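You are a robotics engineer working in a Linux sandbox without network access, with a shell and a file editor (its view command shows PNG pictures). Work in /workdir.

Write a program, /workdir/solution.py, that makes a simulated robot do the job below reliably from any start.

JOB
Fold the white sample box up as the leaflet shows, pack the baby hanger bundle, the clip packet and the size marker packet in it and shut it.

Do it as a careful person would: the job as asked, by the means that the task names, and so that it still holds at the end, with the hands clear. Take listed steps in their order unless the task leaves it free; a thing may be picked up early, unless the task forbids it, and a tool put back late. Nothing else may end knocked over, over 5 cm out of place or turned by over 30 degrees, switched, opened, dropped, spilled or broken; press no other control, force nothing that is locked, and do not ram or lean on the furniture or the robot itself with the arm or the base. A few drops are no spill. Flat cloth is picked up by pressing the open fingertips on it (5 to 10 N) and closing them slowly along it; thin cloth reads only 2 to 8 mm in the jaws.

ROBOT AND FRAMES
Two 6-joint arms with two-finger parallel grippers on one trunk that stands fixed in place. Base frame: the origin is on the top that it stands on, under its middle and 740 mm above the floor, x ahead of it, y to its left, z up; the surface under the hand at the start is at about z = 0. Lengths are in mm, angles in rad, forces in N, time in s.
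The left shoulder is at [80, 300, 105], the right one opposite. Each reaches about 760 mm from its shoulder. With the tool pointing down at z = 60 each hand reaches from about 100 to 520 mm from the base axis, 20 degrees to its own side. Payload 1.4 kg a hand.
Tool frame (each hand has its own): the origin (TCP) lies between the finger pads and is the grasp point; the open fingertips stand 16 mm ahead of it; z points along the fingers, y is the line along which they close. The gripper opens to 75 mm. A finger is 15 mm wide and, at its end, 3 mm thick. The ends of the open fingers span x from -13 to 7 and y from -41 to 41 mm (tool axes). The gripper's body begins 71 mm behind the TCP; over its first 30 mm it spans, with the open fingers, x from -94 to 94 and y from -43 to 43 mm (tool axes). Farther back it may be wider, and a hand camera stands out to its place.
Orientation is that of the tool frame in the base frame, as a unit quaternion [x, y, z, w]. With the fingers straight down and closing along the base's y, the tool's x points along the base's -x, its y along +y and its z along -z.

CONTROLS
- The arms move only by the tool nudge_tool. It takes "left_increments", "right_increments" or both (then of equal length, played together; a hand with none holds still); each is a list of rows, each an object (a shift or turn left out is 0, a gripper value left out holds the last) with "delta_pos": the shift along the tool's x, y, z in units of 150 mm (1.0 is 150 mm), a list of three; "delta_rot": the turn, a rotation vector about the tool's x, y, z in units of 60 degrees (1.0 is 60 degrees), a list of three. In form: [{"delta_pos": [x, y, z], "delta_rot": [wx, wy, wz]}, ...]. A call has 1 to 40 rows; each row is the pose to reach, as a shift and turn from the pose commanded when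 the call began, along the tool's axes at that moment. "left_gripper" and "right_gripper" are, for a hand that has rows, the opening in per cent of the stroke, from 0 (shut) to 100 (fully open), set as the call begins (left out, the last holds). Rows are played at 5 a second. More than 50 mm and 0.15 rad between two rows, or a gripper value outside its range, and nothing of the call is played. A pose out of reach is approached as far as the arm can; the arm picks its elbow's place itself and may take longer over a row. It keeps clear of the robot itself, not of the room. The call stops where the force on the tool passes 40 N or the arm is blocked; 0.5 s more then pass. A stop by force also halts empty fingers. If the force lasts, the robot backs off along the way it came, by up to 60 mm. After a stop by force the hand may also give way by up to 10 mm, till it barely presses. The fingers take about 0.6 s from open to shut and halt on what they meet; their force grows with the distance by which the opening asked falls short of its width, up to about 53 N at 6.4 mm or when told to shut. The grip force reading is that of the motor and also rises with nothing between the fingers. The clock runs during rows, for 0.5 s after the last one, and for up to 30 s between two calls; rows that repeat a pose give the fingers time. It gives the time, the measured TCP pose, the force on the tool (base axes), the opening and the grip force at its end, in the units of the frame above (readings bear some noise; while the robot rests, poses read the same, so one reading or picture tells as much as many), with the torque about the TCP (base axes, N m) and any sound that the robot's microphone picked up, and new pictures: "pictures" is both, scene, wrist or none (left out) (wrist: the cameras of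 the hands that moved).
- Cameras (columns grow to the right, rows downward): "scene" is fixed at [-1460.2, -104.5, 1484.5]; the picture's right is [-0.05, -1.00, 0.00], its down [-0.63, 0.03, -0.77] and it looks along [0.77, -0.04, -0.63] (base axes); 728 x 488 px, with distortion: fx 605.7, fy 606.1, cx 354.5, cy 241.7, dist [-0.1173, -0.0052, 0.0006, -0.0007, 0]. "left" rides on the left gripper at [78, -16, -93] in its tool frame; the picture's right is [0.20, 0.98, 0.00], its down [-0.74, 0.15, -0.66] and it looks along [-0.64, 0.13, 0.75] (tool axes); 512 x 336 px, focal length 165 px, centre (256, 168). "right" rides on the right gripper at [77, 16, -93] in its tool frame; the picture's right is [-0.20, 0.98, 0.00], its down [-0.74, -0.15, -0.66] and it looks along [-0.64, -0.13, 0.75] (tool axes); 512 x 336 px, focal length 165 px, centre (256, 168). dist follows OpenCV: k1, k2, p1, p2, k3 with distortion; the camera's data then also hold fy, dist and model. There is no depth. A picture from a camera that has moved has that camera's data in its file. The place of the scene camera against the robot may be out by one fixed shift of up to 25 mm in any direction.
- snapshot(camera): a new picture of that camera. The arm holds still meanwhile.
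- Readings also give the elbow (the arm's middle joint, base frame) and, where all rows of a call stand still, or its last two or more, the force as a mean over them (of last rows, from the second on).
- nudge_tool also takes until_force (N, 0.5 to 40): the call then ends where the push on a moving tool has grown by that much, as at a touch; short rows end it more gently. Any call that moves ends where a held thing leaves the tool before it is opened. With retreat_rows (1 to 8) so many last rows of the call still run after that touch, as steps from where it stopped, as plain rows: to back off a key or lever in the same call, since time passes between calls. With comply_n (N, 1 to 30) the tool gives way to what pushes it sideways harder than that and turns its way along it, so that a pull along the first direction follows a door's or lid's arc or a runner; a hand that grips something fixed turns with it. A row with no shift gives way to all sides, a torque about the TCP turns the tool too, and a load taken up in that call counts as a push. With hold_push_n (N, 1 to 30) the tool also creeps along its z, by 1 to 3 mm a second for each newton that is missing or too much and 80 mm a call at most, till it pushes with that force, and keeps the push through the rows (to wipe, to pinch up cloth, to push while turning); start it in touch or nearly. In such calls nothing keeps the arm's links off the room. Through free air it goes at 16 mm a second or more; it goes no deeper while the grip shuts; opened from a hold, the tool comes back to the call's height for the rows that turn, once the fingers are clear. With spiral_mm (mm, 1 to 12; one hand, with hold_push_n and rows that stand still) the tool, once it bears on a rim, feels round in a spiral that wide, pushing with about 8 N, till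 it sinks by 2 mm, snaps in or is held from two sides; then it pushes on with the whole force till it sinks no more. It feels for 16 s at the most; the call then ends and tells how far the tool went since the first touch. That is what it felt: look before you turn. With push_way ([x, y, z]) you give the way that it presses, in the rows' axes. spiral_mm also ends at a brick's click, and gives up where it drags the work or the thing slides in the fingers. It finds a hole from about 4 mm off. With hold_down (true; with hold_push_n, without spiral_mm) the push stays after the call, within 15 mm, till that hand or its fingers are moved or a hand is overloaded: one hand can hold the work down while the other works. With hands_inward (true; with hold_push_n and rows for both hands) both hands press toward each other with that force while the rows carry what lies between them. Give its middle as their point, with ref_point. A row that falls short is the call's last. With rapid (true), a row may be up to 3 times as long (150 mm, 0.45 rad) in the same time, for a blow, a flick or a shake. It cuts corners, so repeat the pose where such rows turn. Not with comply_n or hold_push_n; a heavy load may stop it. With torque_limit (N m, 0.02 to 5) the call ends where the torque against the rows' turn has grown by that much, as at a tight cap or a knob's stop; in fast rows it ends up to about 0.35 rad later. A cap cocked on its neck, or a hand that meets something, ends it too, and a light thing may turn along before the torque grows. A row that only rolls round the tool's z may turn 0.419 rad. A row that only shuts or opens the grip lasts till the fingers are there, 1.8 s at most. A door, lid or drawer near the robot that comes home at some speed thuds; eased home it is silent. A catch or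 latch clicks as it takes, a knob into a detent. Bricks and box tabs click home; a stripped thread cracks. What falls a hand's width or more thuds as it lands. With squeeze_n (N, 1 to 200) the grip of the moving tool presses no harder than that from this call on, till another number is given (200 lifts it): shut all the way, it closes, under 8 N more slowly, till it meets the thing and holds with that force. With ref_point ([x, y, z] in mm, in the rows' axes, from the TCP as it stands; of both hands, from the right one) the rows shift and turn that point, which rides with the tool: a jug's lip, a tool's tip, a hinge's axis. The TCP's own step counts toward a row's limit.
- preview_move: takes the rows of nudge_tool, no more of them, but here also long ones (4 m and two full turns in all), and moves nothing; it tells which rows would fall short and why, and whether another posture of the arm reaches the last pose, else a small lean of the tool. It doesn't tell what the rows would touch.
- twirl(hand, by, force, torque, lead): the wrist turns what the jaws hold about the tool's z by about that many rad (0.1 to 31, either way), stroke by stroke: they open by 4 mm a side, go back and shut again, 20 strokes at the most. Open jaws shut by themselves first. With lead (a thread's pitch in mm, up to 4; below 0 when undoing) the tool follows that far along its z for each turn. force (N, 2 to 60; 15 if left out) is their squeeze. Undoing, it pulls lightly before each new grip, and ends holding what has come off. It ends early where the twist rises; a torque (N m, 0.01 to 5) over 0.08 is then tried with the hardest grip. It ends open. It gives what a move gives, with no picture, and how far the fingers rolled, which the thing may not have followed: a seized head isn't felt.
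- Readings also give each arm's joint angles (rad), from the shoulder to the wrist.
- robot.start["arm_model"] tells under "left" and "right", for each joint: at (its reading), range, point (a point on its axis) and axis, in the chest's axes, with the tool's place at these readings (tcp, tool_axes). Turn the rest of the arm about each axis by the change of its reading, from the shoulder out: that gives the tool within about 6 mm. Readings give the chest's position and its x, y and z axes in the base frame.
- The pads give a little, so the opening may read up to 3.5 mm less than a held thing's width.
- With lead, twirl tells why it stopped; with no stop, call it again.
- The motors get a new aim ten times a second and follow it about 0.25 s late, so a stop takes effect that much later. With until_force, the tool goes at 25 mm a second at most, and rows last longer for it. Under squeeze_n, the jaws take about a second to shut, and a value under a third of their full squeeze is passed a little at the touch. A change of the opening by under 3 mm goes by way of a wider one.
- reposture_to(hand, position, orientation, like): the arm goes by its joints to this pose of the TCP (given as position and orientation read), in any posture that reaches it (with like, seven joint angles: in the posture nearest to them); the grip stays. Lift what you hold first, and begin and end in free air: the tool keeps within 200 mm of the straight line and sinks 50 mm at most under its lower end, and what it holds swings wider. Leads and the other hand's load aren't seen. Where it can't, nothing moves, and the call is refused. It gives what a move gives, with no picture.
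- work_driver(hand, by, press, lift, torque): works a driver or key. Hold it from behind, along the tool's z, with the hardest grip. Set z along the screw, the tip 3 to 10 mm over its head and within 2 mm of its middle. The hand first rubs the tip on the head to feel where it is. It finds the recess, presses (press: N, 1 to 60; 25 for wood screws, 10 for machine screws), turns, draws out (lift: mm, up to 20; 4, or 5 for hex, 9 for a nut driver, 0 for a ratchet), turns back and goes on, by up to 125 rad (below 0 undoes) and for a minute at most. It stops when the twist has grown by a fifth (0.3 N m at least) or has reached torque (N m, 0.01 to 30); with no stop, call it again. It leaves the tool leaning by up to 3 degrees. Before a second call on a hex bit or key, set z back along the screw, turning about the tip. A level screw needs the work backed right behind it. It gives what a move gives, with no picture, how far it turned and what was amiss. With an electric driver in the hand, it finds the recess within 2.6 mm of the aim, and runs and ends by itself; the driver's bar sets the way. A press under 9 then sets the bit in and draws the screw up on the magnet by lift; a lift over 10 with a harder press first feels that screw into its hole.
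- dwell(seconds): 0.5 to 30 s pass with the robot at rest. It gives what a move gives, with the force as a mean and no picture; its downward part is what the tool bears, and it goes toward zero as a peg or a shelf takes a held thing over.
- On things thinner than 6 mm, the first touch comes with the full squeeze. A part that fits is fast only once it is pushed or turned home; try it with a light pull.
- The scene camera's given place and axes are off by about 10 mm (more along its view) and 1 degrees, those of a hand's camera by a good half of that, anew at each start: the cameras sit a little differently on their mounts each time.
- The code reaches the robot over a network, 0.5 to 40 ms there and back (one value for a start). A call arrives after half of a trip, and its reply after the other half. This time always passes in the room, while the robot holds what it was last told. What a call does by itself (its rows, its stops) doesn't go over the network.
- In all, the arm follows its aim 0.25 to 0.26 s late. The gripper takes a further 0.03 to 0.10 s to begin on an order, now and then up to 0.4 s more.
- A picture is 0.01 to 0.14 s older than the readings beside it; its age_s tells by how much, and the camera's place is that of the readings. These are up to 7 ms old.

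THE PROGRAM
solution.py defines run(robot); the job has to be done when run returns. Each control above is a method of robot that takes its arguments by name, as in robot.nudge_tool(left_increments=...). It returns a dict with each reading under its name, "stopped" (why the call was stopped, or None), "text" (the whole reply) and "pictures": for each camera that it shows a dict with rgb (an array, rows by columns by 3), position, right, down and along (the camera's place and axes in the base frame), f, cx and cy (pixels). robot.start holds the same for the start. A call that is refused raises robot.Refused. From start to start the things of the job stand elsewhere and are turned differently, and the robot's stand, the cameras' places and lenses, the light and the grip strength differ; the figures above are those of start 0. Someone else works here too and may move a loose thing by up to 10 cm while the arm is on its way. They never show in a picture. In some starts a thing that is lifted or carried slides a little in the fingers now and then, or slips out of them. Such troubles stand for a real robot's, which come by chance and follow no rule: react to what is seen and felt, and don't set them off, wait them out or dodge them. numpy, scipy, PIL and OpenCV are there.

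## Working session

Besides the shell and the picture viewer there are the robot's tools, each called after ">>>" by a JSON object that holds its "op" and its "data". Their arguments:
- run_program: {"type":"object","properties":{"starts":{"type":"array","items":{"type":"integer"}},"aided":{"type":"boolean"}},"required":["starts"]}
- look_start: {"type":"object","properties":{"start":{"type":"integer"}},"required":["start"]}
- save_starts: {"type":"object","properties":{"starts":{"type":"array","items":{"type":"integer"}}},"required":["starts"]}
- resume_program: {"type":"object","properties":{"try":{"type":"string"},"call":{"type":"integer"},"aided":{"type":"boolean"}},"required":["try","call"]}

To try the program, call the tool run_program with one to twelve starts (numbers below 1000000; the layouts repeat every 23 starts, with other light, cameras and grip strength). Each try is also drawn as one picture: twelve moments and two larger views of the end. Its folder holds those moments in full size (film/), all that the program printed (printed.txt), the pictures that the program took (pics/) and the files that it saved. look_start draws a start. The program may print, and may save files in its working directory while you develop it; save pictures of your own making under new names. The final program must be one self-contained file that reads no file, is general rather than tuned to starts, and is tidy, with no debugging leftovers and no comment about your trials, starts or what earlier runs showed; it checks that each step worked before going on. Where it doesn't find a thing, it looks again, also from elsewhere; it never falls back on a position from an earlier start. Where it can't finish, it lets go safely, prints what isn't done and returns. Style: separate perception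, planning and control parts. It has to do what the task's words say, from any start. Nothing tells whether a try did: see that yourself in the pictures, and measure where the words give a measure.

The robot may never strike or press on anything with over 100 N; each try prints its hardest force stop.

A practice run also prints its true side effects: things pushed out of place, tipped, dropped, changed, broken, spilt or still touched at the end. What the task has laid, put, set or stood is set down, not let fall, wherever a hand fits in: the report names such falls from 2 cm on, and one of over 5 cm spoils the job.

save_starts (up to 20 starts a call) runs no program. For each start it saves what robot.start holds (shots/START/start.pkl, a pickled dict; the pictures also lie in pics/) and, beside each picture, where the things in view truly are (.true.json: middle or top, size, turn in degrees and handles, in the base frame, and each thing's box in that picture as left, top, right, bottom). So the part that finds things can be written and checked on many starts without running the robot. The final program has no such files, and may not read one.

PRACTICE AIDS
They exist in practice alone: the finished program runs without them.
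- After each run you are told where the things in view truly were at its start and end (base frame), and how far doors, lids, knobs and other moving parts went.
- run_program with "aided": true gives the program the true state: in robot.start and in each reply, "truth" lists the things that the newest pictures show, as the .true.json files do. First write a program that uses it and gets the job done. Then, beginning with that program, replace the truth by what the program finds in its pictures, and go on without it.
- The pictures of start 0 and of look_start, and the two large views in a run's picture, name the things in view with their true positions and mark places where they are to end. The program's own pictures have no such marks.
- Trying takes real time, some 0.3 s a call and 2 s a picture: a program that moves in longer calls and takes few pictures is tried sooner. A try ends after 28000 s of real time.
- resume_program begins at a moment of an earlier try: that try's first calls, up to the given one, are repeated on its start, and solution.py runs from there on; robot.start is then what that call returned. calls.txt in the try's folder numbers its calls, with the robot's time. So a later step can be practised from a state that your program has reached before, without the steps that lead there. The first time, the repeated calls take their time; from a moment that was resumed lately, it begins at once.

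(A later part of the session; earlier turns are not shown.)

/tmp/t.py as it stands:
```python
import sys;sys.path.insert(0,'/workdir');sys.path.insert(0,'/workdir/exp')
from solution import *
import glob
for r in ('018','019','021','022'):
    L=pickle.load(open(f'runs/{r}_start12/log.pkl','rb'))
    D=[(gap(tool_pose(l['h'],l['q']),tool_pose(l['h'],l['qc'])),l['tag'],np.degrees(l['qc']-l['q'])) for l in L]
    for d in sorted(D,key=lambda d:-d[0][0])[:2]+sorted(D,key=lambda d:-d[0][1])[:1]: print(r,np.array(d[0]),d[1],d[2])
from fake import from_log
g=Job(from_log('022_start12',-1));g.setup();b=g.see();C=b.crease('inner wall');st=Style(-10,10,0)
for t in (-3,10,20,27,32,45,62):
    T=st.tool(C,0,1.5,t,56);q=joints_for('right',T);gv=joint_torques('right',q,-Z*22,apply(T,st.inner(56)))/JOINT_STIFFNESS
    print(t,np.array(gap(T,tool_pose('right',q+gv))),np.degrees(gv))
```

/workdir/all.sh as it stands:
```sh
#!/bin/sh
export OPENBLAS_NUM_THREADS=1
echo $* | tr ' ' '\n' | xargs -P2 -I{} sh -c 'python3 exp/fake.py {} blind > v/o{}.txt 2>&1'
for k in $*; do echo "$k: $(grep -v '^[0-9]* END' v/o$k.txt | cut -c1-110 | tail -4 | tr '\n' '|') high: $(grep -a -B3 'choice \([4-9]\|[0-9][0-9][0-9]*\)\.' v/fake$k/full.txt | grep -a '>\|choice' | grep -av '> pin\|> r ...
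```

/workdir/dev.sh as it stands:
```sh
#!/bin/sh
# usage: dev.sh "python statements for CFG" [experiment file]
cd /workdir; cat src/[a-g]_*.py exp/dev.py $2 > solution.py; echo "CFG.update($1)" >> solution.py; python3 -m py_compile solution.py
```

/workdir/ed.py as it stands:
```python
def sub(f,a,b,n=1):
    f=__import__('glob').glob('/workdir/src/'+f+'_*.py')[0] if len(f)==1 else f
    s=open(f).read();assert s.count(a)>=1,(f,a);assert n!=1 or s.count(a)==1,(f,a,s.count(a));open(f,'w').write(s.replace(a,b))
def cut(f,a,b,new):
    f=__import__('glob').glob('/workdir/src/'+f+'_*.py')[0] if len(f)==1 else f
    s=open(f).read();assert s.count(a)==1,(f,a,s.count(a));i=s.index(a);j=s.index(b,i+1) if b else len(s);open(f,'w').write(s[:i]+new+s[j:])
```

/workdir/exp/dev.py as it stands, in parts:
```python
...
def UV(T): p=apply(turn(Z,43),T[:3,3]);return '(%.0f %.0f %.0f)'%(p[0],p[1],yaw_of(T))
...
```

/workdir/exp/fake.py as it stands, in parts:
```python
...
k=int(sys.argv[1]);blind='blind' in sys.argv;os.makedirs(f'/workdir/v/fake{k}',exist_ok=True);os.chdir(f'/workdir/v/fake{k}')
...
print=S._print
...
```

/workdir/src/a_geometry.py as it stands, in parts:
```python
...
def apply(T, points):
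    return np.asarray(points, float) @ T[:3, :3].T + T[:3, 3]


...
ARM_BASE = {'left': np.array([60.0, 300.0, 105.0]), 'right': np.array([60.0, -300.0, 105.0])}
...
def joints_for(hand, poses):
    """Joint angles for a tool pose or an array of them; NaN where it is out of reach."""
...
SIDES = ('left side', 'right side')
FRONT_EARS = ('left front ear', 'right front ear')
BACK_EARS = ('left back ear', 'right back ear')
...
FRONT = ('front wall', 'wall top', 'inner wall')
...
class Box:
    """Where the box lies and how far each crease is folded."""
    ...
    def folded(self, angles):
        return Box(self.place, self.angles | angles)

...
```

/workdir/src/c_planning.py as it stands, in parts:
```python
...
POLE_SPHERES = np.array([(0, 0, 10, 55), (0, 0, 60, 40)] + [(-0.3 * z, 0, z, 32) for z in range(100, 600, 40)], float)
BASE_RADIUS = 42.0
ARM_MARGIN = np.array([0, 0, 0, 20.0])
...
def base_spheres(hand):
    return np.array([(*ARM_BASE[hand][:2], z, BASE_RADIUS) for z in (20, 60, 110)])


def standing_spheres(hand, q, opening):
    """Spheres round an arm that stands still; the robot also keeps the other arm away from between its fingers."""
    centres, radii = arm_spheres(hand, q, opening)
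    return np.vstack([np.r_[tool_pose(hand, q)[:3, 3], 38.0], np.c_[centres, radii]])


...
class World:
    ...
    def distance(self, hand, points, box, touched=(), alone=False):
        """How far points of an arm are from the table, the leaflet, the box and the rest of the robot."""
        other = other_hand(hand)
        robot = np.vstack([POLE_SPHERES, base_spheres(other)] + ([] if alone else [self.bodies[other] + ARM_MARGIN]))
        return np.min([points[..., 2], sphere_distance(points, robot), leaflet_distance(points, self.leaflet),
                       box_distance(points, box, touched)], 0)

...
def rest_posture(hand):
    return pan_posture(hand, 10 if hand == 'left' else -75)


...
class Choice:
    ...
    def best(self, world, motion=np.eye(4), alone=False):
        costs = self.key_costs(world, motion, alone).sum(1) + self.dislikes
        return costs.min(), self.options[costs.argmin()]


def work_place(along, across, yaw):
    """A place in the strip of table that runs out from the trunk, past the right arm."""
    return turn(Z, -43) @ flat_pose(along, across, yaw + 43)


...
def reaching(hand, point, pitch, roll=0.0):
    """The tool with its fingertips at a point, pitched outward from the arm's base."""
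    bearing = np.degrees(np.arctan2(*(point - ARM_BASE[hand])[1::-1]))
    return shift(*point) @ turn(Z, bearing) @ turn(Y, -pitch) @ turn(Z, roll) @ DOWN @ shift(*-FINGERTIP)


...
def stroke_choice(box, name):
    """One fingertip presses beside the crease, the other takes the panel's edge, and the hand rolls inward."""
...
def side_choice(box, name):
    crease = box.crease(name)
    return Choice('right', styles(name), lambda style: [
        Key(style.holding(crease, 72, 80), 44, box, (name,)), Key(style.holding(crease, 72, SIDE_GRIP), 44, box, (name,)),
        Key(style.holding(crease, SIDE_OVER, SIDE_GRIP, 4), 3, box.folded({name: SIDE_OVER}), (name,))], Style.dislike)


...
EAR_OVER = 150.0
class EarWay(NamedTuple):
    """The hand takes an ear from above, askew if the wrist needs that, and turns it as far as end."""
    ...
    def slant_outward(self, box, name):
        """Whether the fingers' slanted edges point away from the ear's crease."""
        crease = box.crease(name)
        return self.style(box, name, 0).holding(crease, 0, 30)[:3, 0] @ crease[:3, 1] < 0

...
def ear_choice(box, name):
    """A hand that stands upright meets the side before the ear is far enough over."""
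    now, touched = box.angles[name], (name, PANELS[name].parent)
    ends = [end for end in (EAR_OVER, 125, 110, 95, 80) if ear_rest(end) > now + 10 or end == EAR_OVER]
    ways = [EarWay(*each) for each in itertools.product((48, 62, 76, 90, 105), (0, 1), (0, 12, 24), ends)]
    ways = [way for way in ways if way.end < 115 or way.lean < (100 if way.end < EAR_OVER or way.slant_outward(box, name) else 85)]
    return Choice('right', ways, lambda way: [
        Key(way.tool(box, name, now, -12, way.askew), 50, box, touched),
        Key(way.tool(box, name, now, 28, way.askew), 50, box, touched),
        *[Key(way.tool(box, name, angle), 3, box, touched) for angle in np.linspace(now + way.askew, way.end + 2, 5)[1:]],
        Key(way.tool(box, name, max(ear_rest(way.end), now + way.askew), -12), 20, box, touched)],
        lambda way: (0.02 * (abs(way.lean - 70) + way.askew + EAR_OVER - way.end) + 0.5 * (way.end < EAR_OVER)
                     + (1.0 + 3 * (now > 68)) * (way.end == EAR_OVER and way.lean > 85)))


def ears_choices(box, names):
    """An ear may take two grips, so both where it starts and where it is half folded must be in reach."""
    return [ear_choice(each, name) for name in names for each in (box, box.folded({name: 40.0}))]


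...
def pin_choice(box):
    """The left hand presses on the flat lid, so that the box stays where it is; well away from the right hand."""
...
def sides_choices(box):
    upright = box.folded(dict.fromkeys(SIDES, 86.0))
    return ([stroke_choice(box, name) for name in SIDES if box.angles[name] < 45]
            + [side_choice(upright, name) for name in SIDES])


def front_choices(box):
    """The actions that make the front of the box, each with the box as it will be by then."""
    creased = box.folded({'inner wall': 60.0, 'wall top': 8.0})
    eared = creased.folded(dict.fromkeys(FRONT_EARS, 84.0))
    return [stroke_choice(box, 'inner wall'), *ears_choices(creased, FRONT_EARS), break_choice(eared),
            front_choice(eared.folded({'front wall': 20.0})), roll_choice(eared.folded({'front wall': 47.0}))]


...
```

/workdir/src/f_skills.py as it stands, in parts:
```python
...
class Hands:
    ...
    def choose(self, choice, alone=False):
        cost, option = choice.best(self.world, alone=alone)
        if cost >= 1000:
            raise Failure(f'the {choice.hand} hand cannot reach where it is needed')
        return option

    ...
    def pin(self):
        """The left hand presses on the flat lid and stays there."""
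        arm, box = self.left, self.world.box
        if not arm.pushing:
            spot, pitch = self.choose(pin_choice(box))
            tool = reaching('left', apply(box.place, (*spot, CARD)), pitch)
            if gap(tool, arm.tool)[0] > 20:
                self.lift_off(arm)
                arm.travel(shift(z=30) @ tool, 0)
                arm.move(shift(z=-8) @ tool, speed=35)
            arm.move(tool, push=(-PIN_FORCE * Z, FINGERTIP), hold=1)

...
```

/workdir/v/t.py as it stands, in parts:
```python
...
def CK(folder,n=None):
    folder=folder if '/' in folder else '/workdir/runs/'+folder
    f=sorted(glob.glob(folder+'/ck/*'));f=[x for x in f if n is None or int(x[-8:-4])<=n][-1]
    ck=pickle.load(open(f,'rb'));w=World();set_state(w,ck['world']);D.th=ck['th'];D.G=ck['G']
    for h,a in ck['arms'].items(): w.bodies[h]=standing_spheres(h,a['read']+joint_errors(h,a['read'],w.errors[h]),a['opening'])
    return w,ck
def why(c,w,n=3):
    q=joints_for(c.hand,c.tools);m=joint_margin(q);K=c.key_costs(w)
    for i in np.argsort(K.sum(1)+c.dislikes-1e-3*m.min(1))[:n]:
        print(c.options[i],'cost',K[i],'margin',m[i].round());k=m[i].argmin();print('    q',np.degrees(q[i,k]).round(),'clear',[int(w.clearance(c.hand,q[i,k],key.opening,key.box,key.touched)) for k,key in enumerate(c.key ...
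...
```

```bash
cd /workdir; cat > v/e.py <<'E'
from ed import *
sub('c','''        robot = np.vstack([POLE_SPHERES, base_spheres(other)] + ([] if alone else [self.bodies[other] + ARM_MARGIN]))''','''        body = np.r_[ARM_BASE[other] + 45 * Z, SHOULDER_RADIUS] if alone else self.bodies[other] + ARM_MARGIN
        robot = np.vstack([POLE_SPHERES, base_spheres(other), body])''')
sub('c','BASE_RADIUS = 42.0','BASE_RADIUS, SHOULDER_RADIUS = 42.0, 95.0')
sub('c','''        """How far points of an arm are from the table, the leaflet, the box and the rest of the robot."""''','''        """How far points of an arm are from the table, the leaflet, the box and the rest of the robot; if alone,
        only the shoulder of the other arm counts."""''')
sub('c','''            + [side_choice(upright, name) for name in SIDES])''','''            + [side_choice(upright, name) for name in SIDES] + [pin_choice(upright)])''')
sub('c',"return [stroke_choice(box, 'inner wall'), *ears","return [stroke_choice(box, 'inner wall'), pin_choice(box), *ears")
sub('f',"spot, pitch = self.choose(pin_choice(box))","spot, pitch = self.choose(pin_choice(box), alone=True)")
E
python3 v/e.py; ./dev.sh "last=12"; cat v/h.py - > v/t.py <<'E'
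w,ck=CK('059_start20',400);print(UV(w.leaflet))
def ev(b,ch,places):
    pin=pin_choice(b);ch=ch(b)
    for P in places:
        p=work_place(*P);c,o=pin.best(w,p,True)
        w.bodies['left']=standing_spheres('left',joints_for('left',reaching('left',apply(p,(*o[0],3)),o[1])),0)
        print(P,'pin %.1f'%c,o,np.round([k.best(w,p)[0] for k in ch if k.hand=='right'],1))
b=Box(np.eye(4),dict.fromkeys(SIDES,87)|dict.fromkeys(FRONT_EARS+BACK_EARS,-12))
ev(b,front_choices,[(497,-85,47),(497,-65,47),(515,-65,47),(480,-65,47),(497,-65,40),(497,-85,40),(497,-45,47),(497,-65,54),(515,-85,40)])
b=b.folded(dict.fromkeys(FRONT+SIDES+FRONT_EARS,89))
ev(b,lambda b:ears_choices(b,BACK_EARS),[(520,-65,50),(520,-65,42),(545,-65,47),(545,-85,40),(570,-65,47),(570,-65,40),(497,-65,47),(497,-65,40)])
E
OPENBLAS_NUM_THREADS=1 python3 v/t.py
```

```text
(545 294 -29)
(497, -85, 47) pin 0.3 ((85, 240), 25) [0.6 1.7 1.7 3.  0.7 0.2 0.  0.1]
(497, -65, 47) pin 0.2 ((45, 240), 15) [ 0.5  1.7  1.7 37.3  2.2  0.2  0.3  0.1]
(515, -65, 47) pin 0.2 ((45, 240), 25) [0.5 1.7 1.7 4.1 1.  0.3 0.  0.3]
(480, -65, 47) pin 0.2 ((45, 240), 15) [ 0.8  1.7  1.7 17.3  1.4  0.2  0.7  0.1]
(497, -65, 40) pin 0.2 ((45, 240), 15) [0.6 1.7 1.7 8.1 0.7 0.2 0.2 0.1]
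(497, -85, 40) pin 0.2 ((45, 240), 15) [0.6 1.7 1.7 8.9 0.8 0.2 0.1 0.1]
(497, -45, 47) pin 0.2 ((45, 240), 15) [ 0.5  1.7  1.7 23.2  1.   0.3  0.2  0.2]
(497, -65, 54) pin 0.4 ((85, 215), 25) [0.5 1.8 1.8 2.8 0.8 0.2 0.  0.2]
(515, -85, 40) pin 0.2 ((45, 240), 25) [0.5 1.7 1.7 3.4 0.8 0.3 0.  0.2]
(520, -65, 50) pin 0.4 ((45, 290), 35) [3.  0.6 1.9 0.9]
(520, -65, 42) pin 0.2 ((0, 310), 35) [3.4 0.4 0.6 0.4]
(545, -65, 47) pin 0.3 ((45, 290), 25) [2.  0.4 5.2 1.2]
(545, -85, 40) pin 0.2 ((0, 310), 35) [2.5 0.4 0.8 0.5]
(570, -65, 47) pin 0.3 ((0, 310), 35) [2.  0.7 3.2 2.2]
(570, -65, 40) pin 0.3 ((45, 290), 25) [2.3 0.1 2.4 0.7]
(497, -65, 47) pin 0.3 ((45, 290), 25) [15.5  1.   2.1  0.7]
(497, -65, 40) pin 0.1 ((0, 310), 25) [20.9  1.4  1.3  0.6]
```

```bash
cd /workdir; cat v/h.py - > v/t.py <<'E'
w,ck=CK('059_start20',400);w.bodies['left']=standing_spheres('left',rest_posture('left'),75)
b=Box(work_place(497,-65,47),dict.fromkeys(SIDES,87)|dict.fromkeys(FRONT_EARS+BACK_EARS,-12)|{'inner wall':60,'wall top':8})
why(ear_choice(b,'right front ear'),w,3);why(ear_choice(b,'left front ear'),w,2);why(ear_choice(b.folded({'left front ear':45}),'left front ear'),w,2);why(ear_choice(b,'left back ear'),w,3)
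E
OPENBLAS_NUM_THREADS=1 python3 v/t.py
```

```text
EarWay(lean=105, flip=0, askew=0, end=80) cost [0.  0.  0.  0.  0.  0.7 0. ] margin [24. 32. 29. 24. 18.  3. 14.]
    q [-11.  33.  80.  76. -16. 115.] clear [57, 30, 34, 41, 51, 51, 62] own [171. 190. 207. 209. 182. 152. 188.]
EarWay(lean=105, flip=0, askew=12, end=80) cost [0.  0.  0.  0.  0.  0.7 0. ] margin [22. 31. 28. 23. 17.  3. 14.]
    q [-11.  33.  80.  76. -16. 115.] clear [60, 35, 36, 44, 51, 51, 62] own [184. 204. 208. 203. 178. 152. 188.]
EarWay(lean=105, flip=0, askew=24, end=80) cost [0.  0.  0.  0.  0.  0.7 0. ] margin [19. 28. 26. 21. 17.  3. 14.]
    q [-11.  33.  80.  76. -16. 115.] clear [64, 41, 39, 47, 51, 51, 62] own [185. 206. 208. 196. 175. 152. 188.]
EarWay(lean=90, flip=1, askew=0, end=110) cost [0. 0. 0. 0. 0. 0. 0.] margin [13. 22. 22. 24. 27. 16. 16.]
    q [-47.  31.  75.  75.   3.   8.] clear [48, 20, 24, 36, 55, 54, 62] own [118. 135. 131. 157. 171. 140. 158.]
EarWay(lean=90, flip=1, askew=12, end=110) cost [0. 0. 0. 0. 0. 0. 0.] margin [13. 22. 22. 25. 27. 16. 16.]
    q [-45.  31.  74.  75.   3.  -3.] clear [50, 24, 26, 40, 55, 54, 62] own [111. 129. 136. 165. 168. 140. 158.]
EarWay(lean=90, flip=1, askew=0, end=110) cost [0. 0. 0. 0. 0. 0. 0.] margin [15. 24. 25. 27. 28. 16. 16.]
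    q [-37.  26.  81.  73.   3. -39.] clear [49, 22, 45, 55, 55, 54, 62] own [138. 151. 173. 174. 157. 140. 158.]
EarWay(lean=90, flip=1, askew=12, end=110) cost [0. 0. 0. 0. 0. 0. 0.] margin [16. 24. 26. 27. 28. 16. 16.]
    q [-36.  25.  82.  72.   3. -50.] clear [50, 23, 54, 55, 55, 54, 62] own [157. 169. 181. 168. 154. 140. 158.]
EarWay(lean=105, flip=1, askew=24, end=110) cost [5.9 7.1 0.2 0.  0.  0.2 0.2] margin [10. 20. 21. 23. 27. 23. 13.]
    q [-54. -10. 127.  78.   3.   0.] clear [86, 46, 45, 46, 46, 46, 85] own [ -9. -18.   6.  13.  34.   6.   7.]
EarWay(lean=105, flip=1, askew=24, end=95) cost [5.9 7.1 0.1 0.1 0.  0.  0.4] margin [10. 20. 21. 23. 25. 28. 12.]
    q [-54. -10. 127.  78.   3.   0.] clear [86, 46, 45, 45, 46, 46, 85] own [ -9. -18.   7.   9.  24.  23.   2.]
EarWay(lean=105, flip=1, askew=24, end=80) cost [5.9 7.1 0.1 0.2 0.  0.  0.5] margin [10. 20. 21. 22. 24. 26. 11.]
    q [-54. -10. 127.  78.   3.   0.] clear [86, 46, 45, 45, 46, 46, 85] own [ -9. -18.   8.   7.  15.  29.   1.]
```

```bash
cd /workdir; cat v/h.py - > v/t.py <<'E'
w,ck=CK('059_start20',400);w.bodies['left']=standing_spheres('left',rest_posture('left'),75)
b=Box(work_place(497,-75,47),dict.fromkeys(SIDES,87)|dict.fromkeys(FRONT_EARS+BACK_EARS,-12)|{'inner wall':60,'wall top':8})
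for n in FRONT_EARS+BACK_EARS: print(n,[EarWay(90,f,0,0).slant_outward(b,n) for f in(0,1)]);why(ear_choice(b.folded({n:70}),n),w,2)
E
OPENBLAS_NUM_THREADS=1 python3 v/t.py; grep -h -A1 '> bend_ear' runs/059_start{2,20,5}/full.txt | grep -v '^--' | paste - - | sed 's/> bend_ear//; s/EarWay//; s/[0-9]* *choice//' | cut -c1-90
```

```text
left front ear [np.False_, np.True_]
EarWay(lean=76, flip=0, askew=12, end=150.0) cost [0. 0. 0. 0. 0. 0. 0.] margin [14. 15. 29. 34. 39. 42. 15.]
    q [-38.  19.  90.  74. -11. 103.] clear [58, 37, 54, 53, 53, 52, 78] own [157. 166. 152. 136. 122. 112. 157.]
EarWay(lean=76, flip=0, askew=24, end=150.0) cost [0. 0. 0. 0. 0. 0. 0.] margin [17. 26. 32. 36. 40. 42. 18.]
    q [-38.  18.  91.  71. -11.  91.] clear [60, 40, 54, 53, 53, 52, 84] own [172. 173. 144. 131. 120. 112. 166.]
right front ear [np.True_, np.False_]
EarWay(lean=76, flip=1, askew=0, end=150.0) cost [0. 0. 0. 0. 0. 0. 0.] margin [13. 22. 29. 35. 39. 40. 19.]
    q [-16.  28.  77.  75.  11. -83.] clear [56, 35, 54, 53, 53, 52, 78] own [180. 195. 190. 164. 140. 143. 192.]
EarWay(lean=62, flip=1, askew=0, end=150.0) cost [0. 0. 0. 0. 0. 0. 0.] margin [13. 22. 37. 50. 56. 55. 24.]
    q [-23.  28.  78.  75.  25. -90.] clear [52, 32, 43, 49, 49, 47, 73] own [171. 184. 165. 132. 112. 107. 199.]
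left back ear [np.True_, np.False_]
EarWay(lean=76, flip=0, askew=0, end=150.0) cost [0. 0. 0. 0. 0. 0. 0.] margin [15. 25. 26. 25. 23. 21. 16.]
    q [ -8. -27. 136.  73. -11. -74.] clear [88, 49, 49, 49, 48, 47, 89] own [18. 21. 30. 46. 44. 35. 22.]
EarWay(lean=62, flip=0, askew=0, end=150.0) cost [0. 0. 0. 0. 0. 0. 0.] margin [14. 25. 23. 19. 15. 12. 13.]
    q [-33.  19. 111.  76.  -6. -17.] clear [80, 40, 40, 40, 39, 38, 80] own [19. 19. 31. 48. 46. 41. 24.]
right back ear [np.False_, np.True_]
EarWay(lean=76, flip=0, askew=0, end=150.0) cost [0.  0.  0.  0.  0.  0.1 0. ] margin [30. 40. 37. 33. 28. 10. 28.]
    q [   1.    8.  113.   65.   11. -108.] clear [93, 53, 54, 53, 53, 52, 94] own [ 41.  31.  69.  95. 111. 121.  65.]
EarWay(lean=76, flip=0, askew=12, end=150.0) cost [0.  0.  0.  0.  0.  0.1 0. ] margin [29. 38. 35. 32. 27. 10. 28.]
    q [   1.    8.  113.   65.   11. -108.] clear [93, 53, 54, 53, 53, 52, 94] own [ 53.  43.  88. 100. 114. 121.  65.]
326   right front ear	 2.7 (lean=90, flip=0, askew=12, end=80)
343   right front ear	 2.4 (lean=90, flip=1, askew=24, end=150.0)
358   left front ear	 1.5 (lean=90, flip=1, askew=0, end=110)
372   left front ear	 0.5 (lean=90, flip=0, askew=24, end=150.0)
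534   right back ear	 0.3 (lean=90, flip=0, askew=0, end=150.0)
551   right back ear	 1.2 (lean=105, flip=0, askew=0, end=150.0)
566   left back ear	 1.7 (lean=105, flip=1, askew=0, end=110)
580   left back ear	 0.2 (lean=90, flip=0, askew=12, end=150.0)
401   right front ear	 20.9 (lean=90, flip=0, askew=24, end=80)
415   right front ear	 1.7 (lean=60, flip=1, askew=24, end=150.0)
430   left front ear	 1.3 (lean=90, flip=1, askew=0, end=110)
444   left front ear	 1.3 (lean=90, flip=1, askew=0, end=110)
458   left front ear	 1.3 (lean=90, flip=1, askew=0, end=110)
472   left front ear	 0.2 (lean=90, flip=0, askew=12, end=150.0)
620   right back ear	 0.3 (lean=105, flip=0, askew=0, end=150.0)
635   right back ear	 0.4 (lean=105, flip=0, askew=0, end=150.0)
650   left back ear	 1.4 (lean=90, flip=1, askew=0, end=110)
664   left back ear	 0.2 (lean=90, flip=0, askew=12, end=150.0)
352   right front ear	 6.3 (lean=105, flip=0, askew=0, end=80)
369   right front ear	 3.9 (lean=75, flip=1, askew=24, end=150.0)
384   left front ear	 1.6 (lean=90, flip=1, askew=0, end=110)
398   left front ear	 0.2 (lean=90, flip=0, askew=12, end=150.0)
```

```bash
cd /workdir; python3 - <<'E'
from ed import *
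sub('c',"(EAR_OVER, 125, 110, 95, 80)","(EAR_OVER, 125, 110, 95, 80, 65)")
E
./dev.sh "last=12"; time ./all.sh 0 2 4 5 | cut -c1-700
```

```text
0: 528 sim 974 real 89 cpu 87 mem 139| high: :2000.0; :6.8; transfer right baby:6.8; transfer right baby:1000.4; transfer right baby:1000.4; 
2: 532 sim 988 real 92 cpu 90 mem 145| high: :2000.0; :2000.0; :2000.0; :19.1; :10.7; 
4: 542 sim 1005 real 120 cpu 111 mem 160| high: :2000.0; :8.2; transfer right size:8.2; transfer right size:27.6; transfer right size:21.2; transfer right size:1000.4; transfer right size:28.6; transfer right size:1000.4; transfer right size:2000.0; transfer right size:2000.0; 
5: 504 FAIL step 11 Failure('8 tries did not do it') [('pack', 2801), ('until', 2670)]|504 sim 896 real 101 cpu 93 mem 143| high: :2000.0; :2000.0; :2000.0; :9.6; transfer right size:9.6; transfer right size:2000.0; transfer right size:2000.0; transfer right size:2000.0; transfer right size:2000.0; transfer right size:2000.0; transfer right size:2000.0; transfer right size:2000.0; transfer right size:2000.0; transfer right size:2000.0; transfer right size:2000.0; transfer right size:2000.0; transfer right size:2000.0; transfer right size:2000.0; transfer right size:2000.0; transfer right size:2000.0; 
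real	3m31.283s
user	6m21.157s
sys	0m1.495s
```

```bash
cd /workdir && ls src exp v | head -100 && tail -40 v/fake5/full.txt
```

```text
exp:
core.py
dbg.py
dev.py
e1.py
e2.py
e3.py
fake.py
fast.py
lib.py
s1.py
x1.py
x10.py
x11.py
x12.py
x13.py
x14.py
x15.py
x16.py
x17.py
x18.py
x19.py
x2.py
x20.py
x21.py
x22.py
x23.py
x24.py
x25.py
x3.py
x4.py
x5.py
x6.py
x7.py
x8.py
x9.py
y1.py

src:
a_geometry.py
b_perception.py
c_planning.py
d_control.py
e_looking.py
f_skills.py
g_job.py

v:
012_start12.pkl
012_start13.pkl
012_start35.pkl
a.png
b.png
c.py
cal.py
caldata.pkl
e.py
ev.py
fake0
fake1
fake10
fake11
fake12
fake13
fake14
fake15
fake16
fake17
fake18
fake19
fake2
fake20
fake21
fake22
fake3
fake4
fake5
fake6
fake7
fake8
fake9
full.txt
h.py
lay.png
m.png
m_left.png
m_right.png
o.png
o0.txt
o1.txt
o12.txt
o14.txt
o2.txt
o20.txt
o3.txt
o4.txt
o5.txt
o6.txt
o7.txt
o8.txt
486  > rest right
486  > transfer left baby hanger bundle 
486    choice 0.0 (Style(along=0, lean=0, flip=0), 0)
487   l:travel:2010 tip[284 585 80] e[0 0 0]0d F[1 0 0] g34.0 
488   l:transfer:2593 tip[284 585 2] e[0 0 0]0d F[1 0 0] g34.0 
489   l:transfer:2594 tip[284 585 2] e[0 0 0]0d F[1 0 0] g6.0 
490   l:transfer:2601 tip[284 585 80] e[0 0 0]0d F[1 0 0] g6.0 
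491   l:travel:2010 tip[284 585 80] e[0 0 0]0d F[1 0 0] g6.0 
492   l:transfer:2607 tip[284 585 2] e[0 0 0]0d F[1 0 0] g6.0 
493   l:transfer:2608 tip[284 585 2] e[0 0 0]0d F[1 0 0] g19.0 
494   l:transfer:2609 tip[284 585 80] e[0 0 0]0d F[1 0 0] g19.0 
495   l:transfer:2610 tip[284 585 80] e[0 0 0]0d F[1 0 0] g75.0 
495    choice 2000.0 (Style(along=0, lean=0, flip=0), 0)
495    choice 0.0 (Style(along=0, lean=0, flip=0), 0)
495    choice 2000.0 (Style(along=0, lean=0, flip=0), 6)
495  > rest right
495  > transfer left baby hanger bundle 
495    choice 0.0 (Style(along=0, lean=0, flip=0), 0)
496   l:travel:2010 tip[284 585 80] e[0 0 0]0d F[1 0 0] g34.0 
497   l:transfer:2593 tip[284 585 2] e[0 0 0]0d F[1 0 0] g34.0 
498   l:transfer:2594 tip[284 585 2] e[0 0 0]0d F[1 0 0] g6.0 
499   l:transfer:2601 tip[284 585 80] e[0 0 0]0d F[1 0 0] g6.0 
500   l:travel:2010 tip[284 585 80] e[0 0 0]0d F[1 0 0] g6.0 
501   l:transfer:2607 tip[284 585 2] e[0 0 0]0d F[1 0 0] g6.0 
502   l:transfer:2608 tip[284 585 2] e[0 0 0]0d F[1 0 0] g19.0 
503   l:transfer:2609 tip[284 585 80] e[0 0 0]0d F[1 0 0] g19.0 
504   l:transfer:2610 tip[284 585 80] e[0 0 0]0d F[1 0 0] g75.0 
504 FAIL step 11 Failure('8 tries did not do it') [('pack', 2801), ('until', 2670)]
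504 Traceback (most recent call last):
  File "/workdir/solution.py", line 2972, in run
    checkpoint('step');say('==',D.step,what,'t%.0f'%D.clock);step()
                                                             ~~~~^^
  File "/workdir/solution.py", line 2801, in pack
    self.until(lambda: self.packed(name, 7), move, lambda: None, 8)
    ~~~~~~~~~~^^^^^^^^^^^^^^^^^^^^^^^^^^^^^^^^^^^^^^^^^^^^^^^^^^^^^
  File "/workdir/solution.py", line 2670, in until
    raise Failure(f'{tries} tries did not do it')
solution.Failure: 8 tries did not do it

504 sim 896 real 101 cpu 93 mem 143
```

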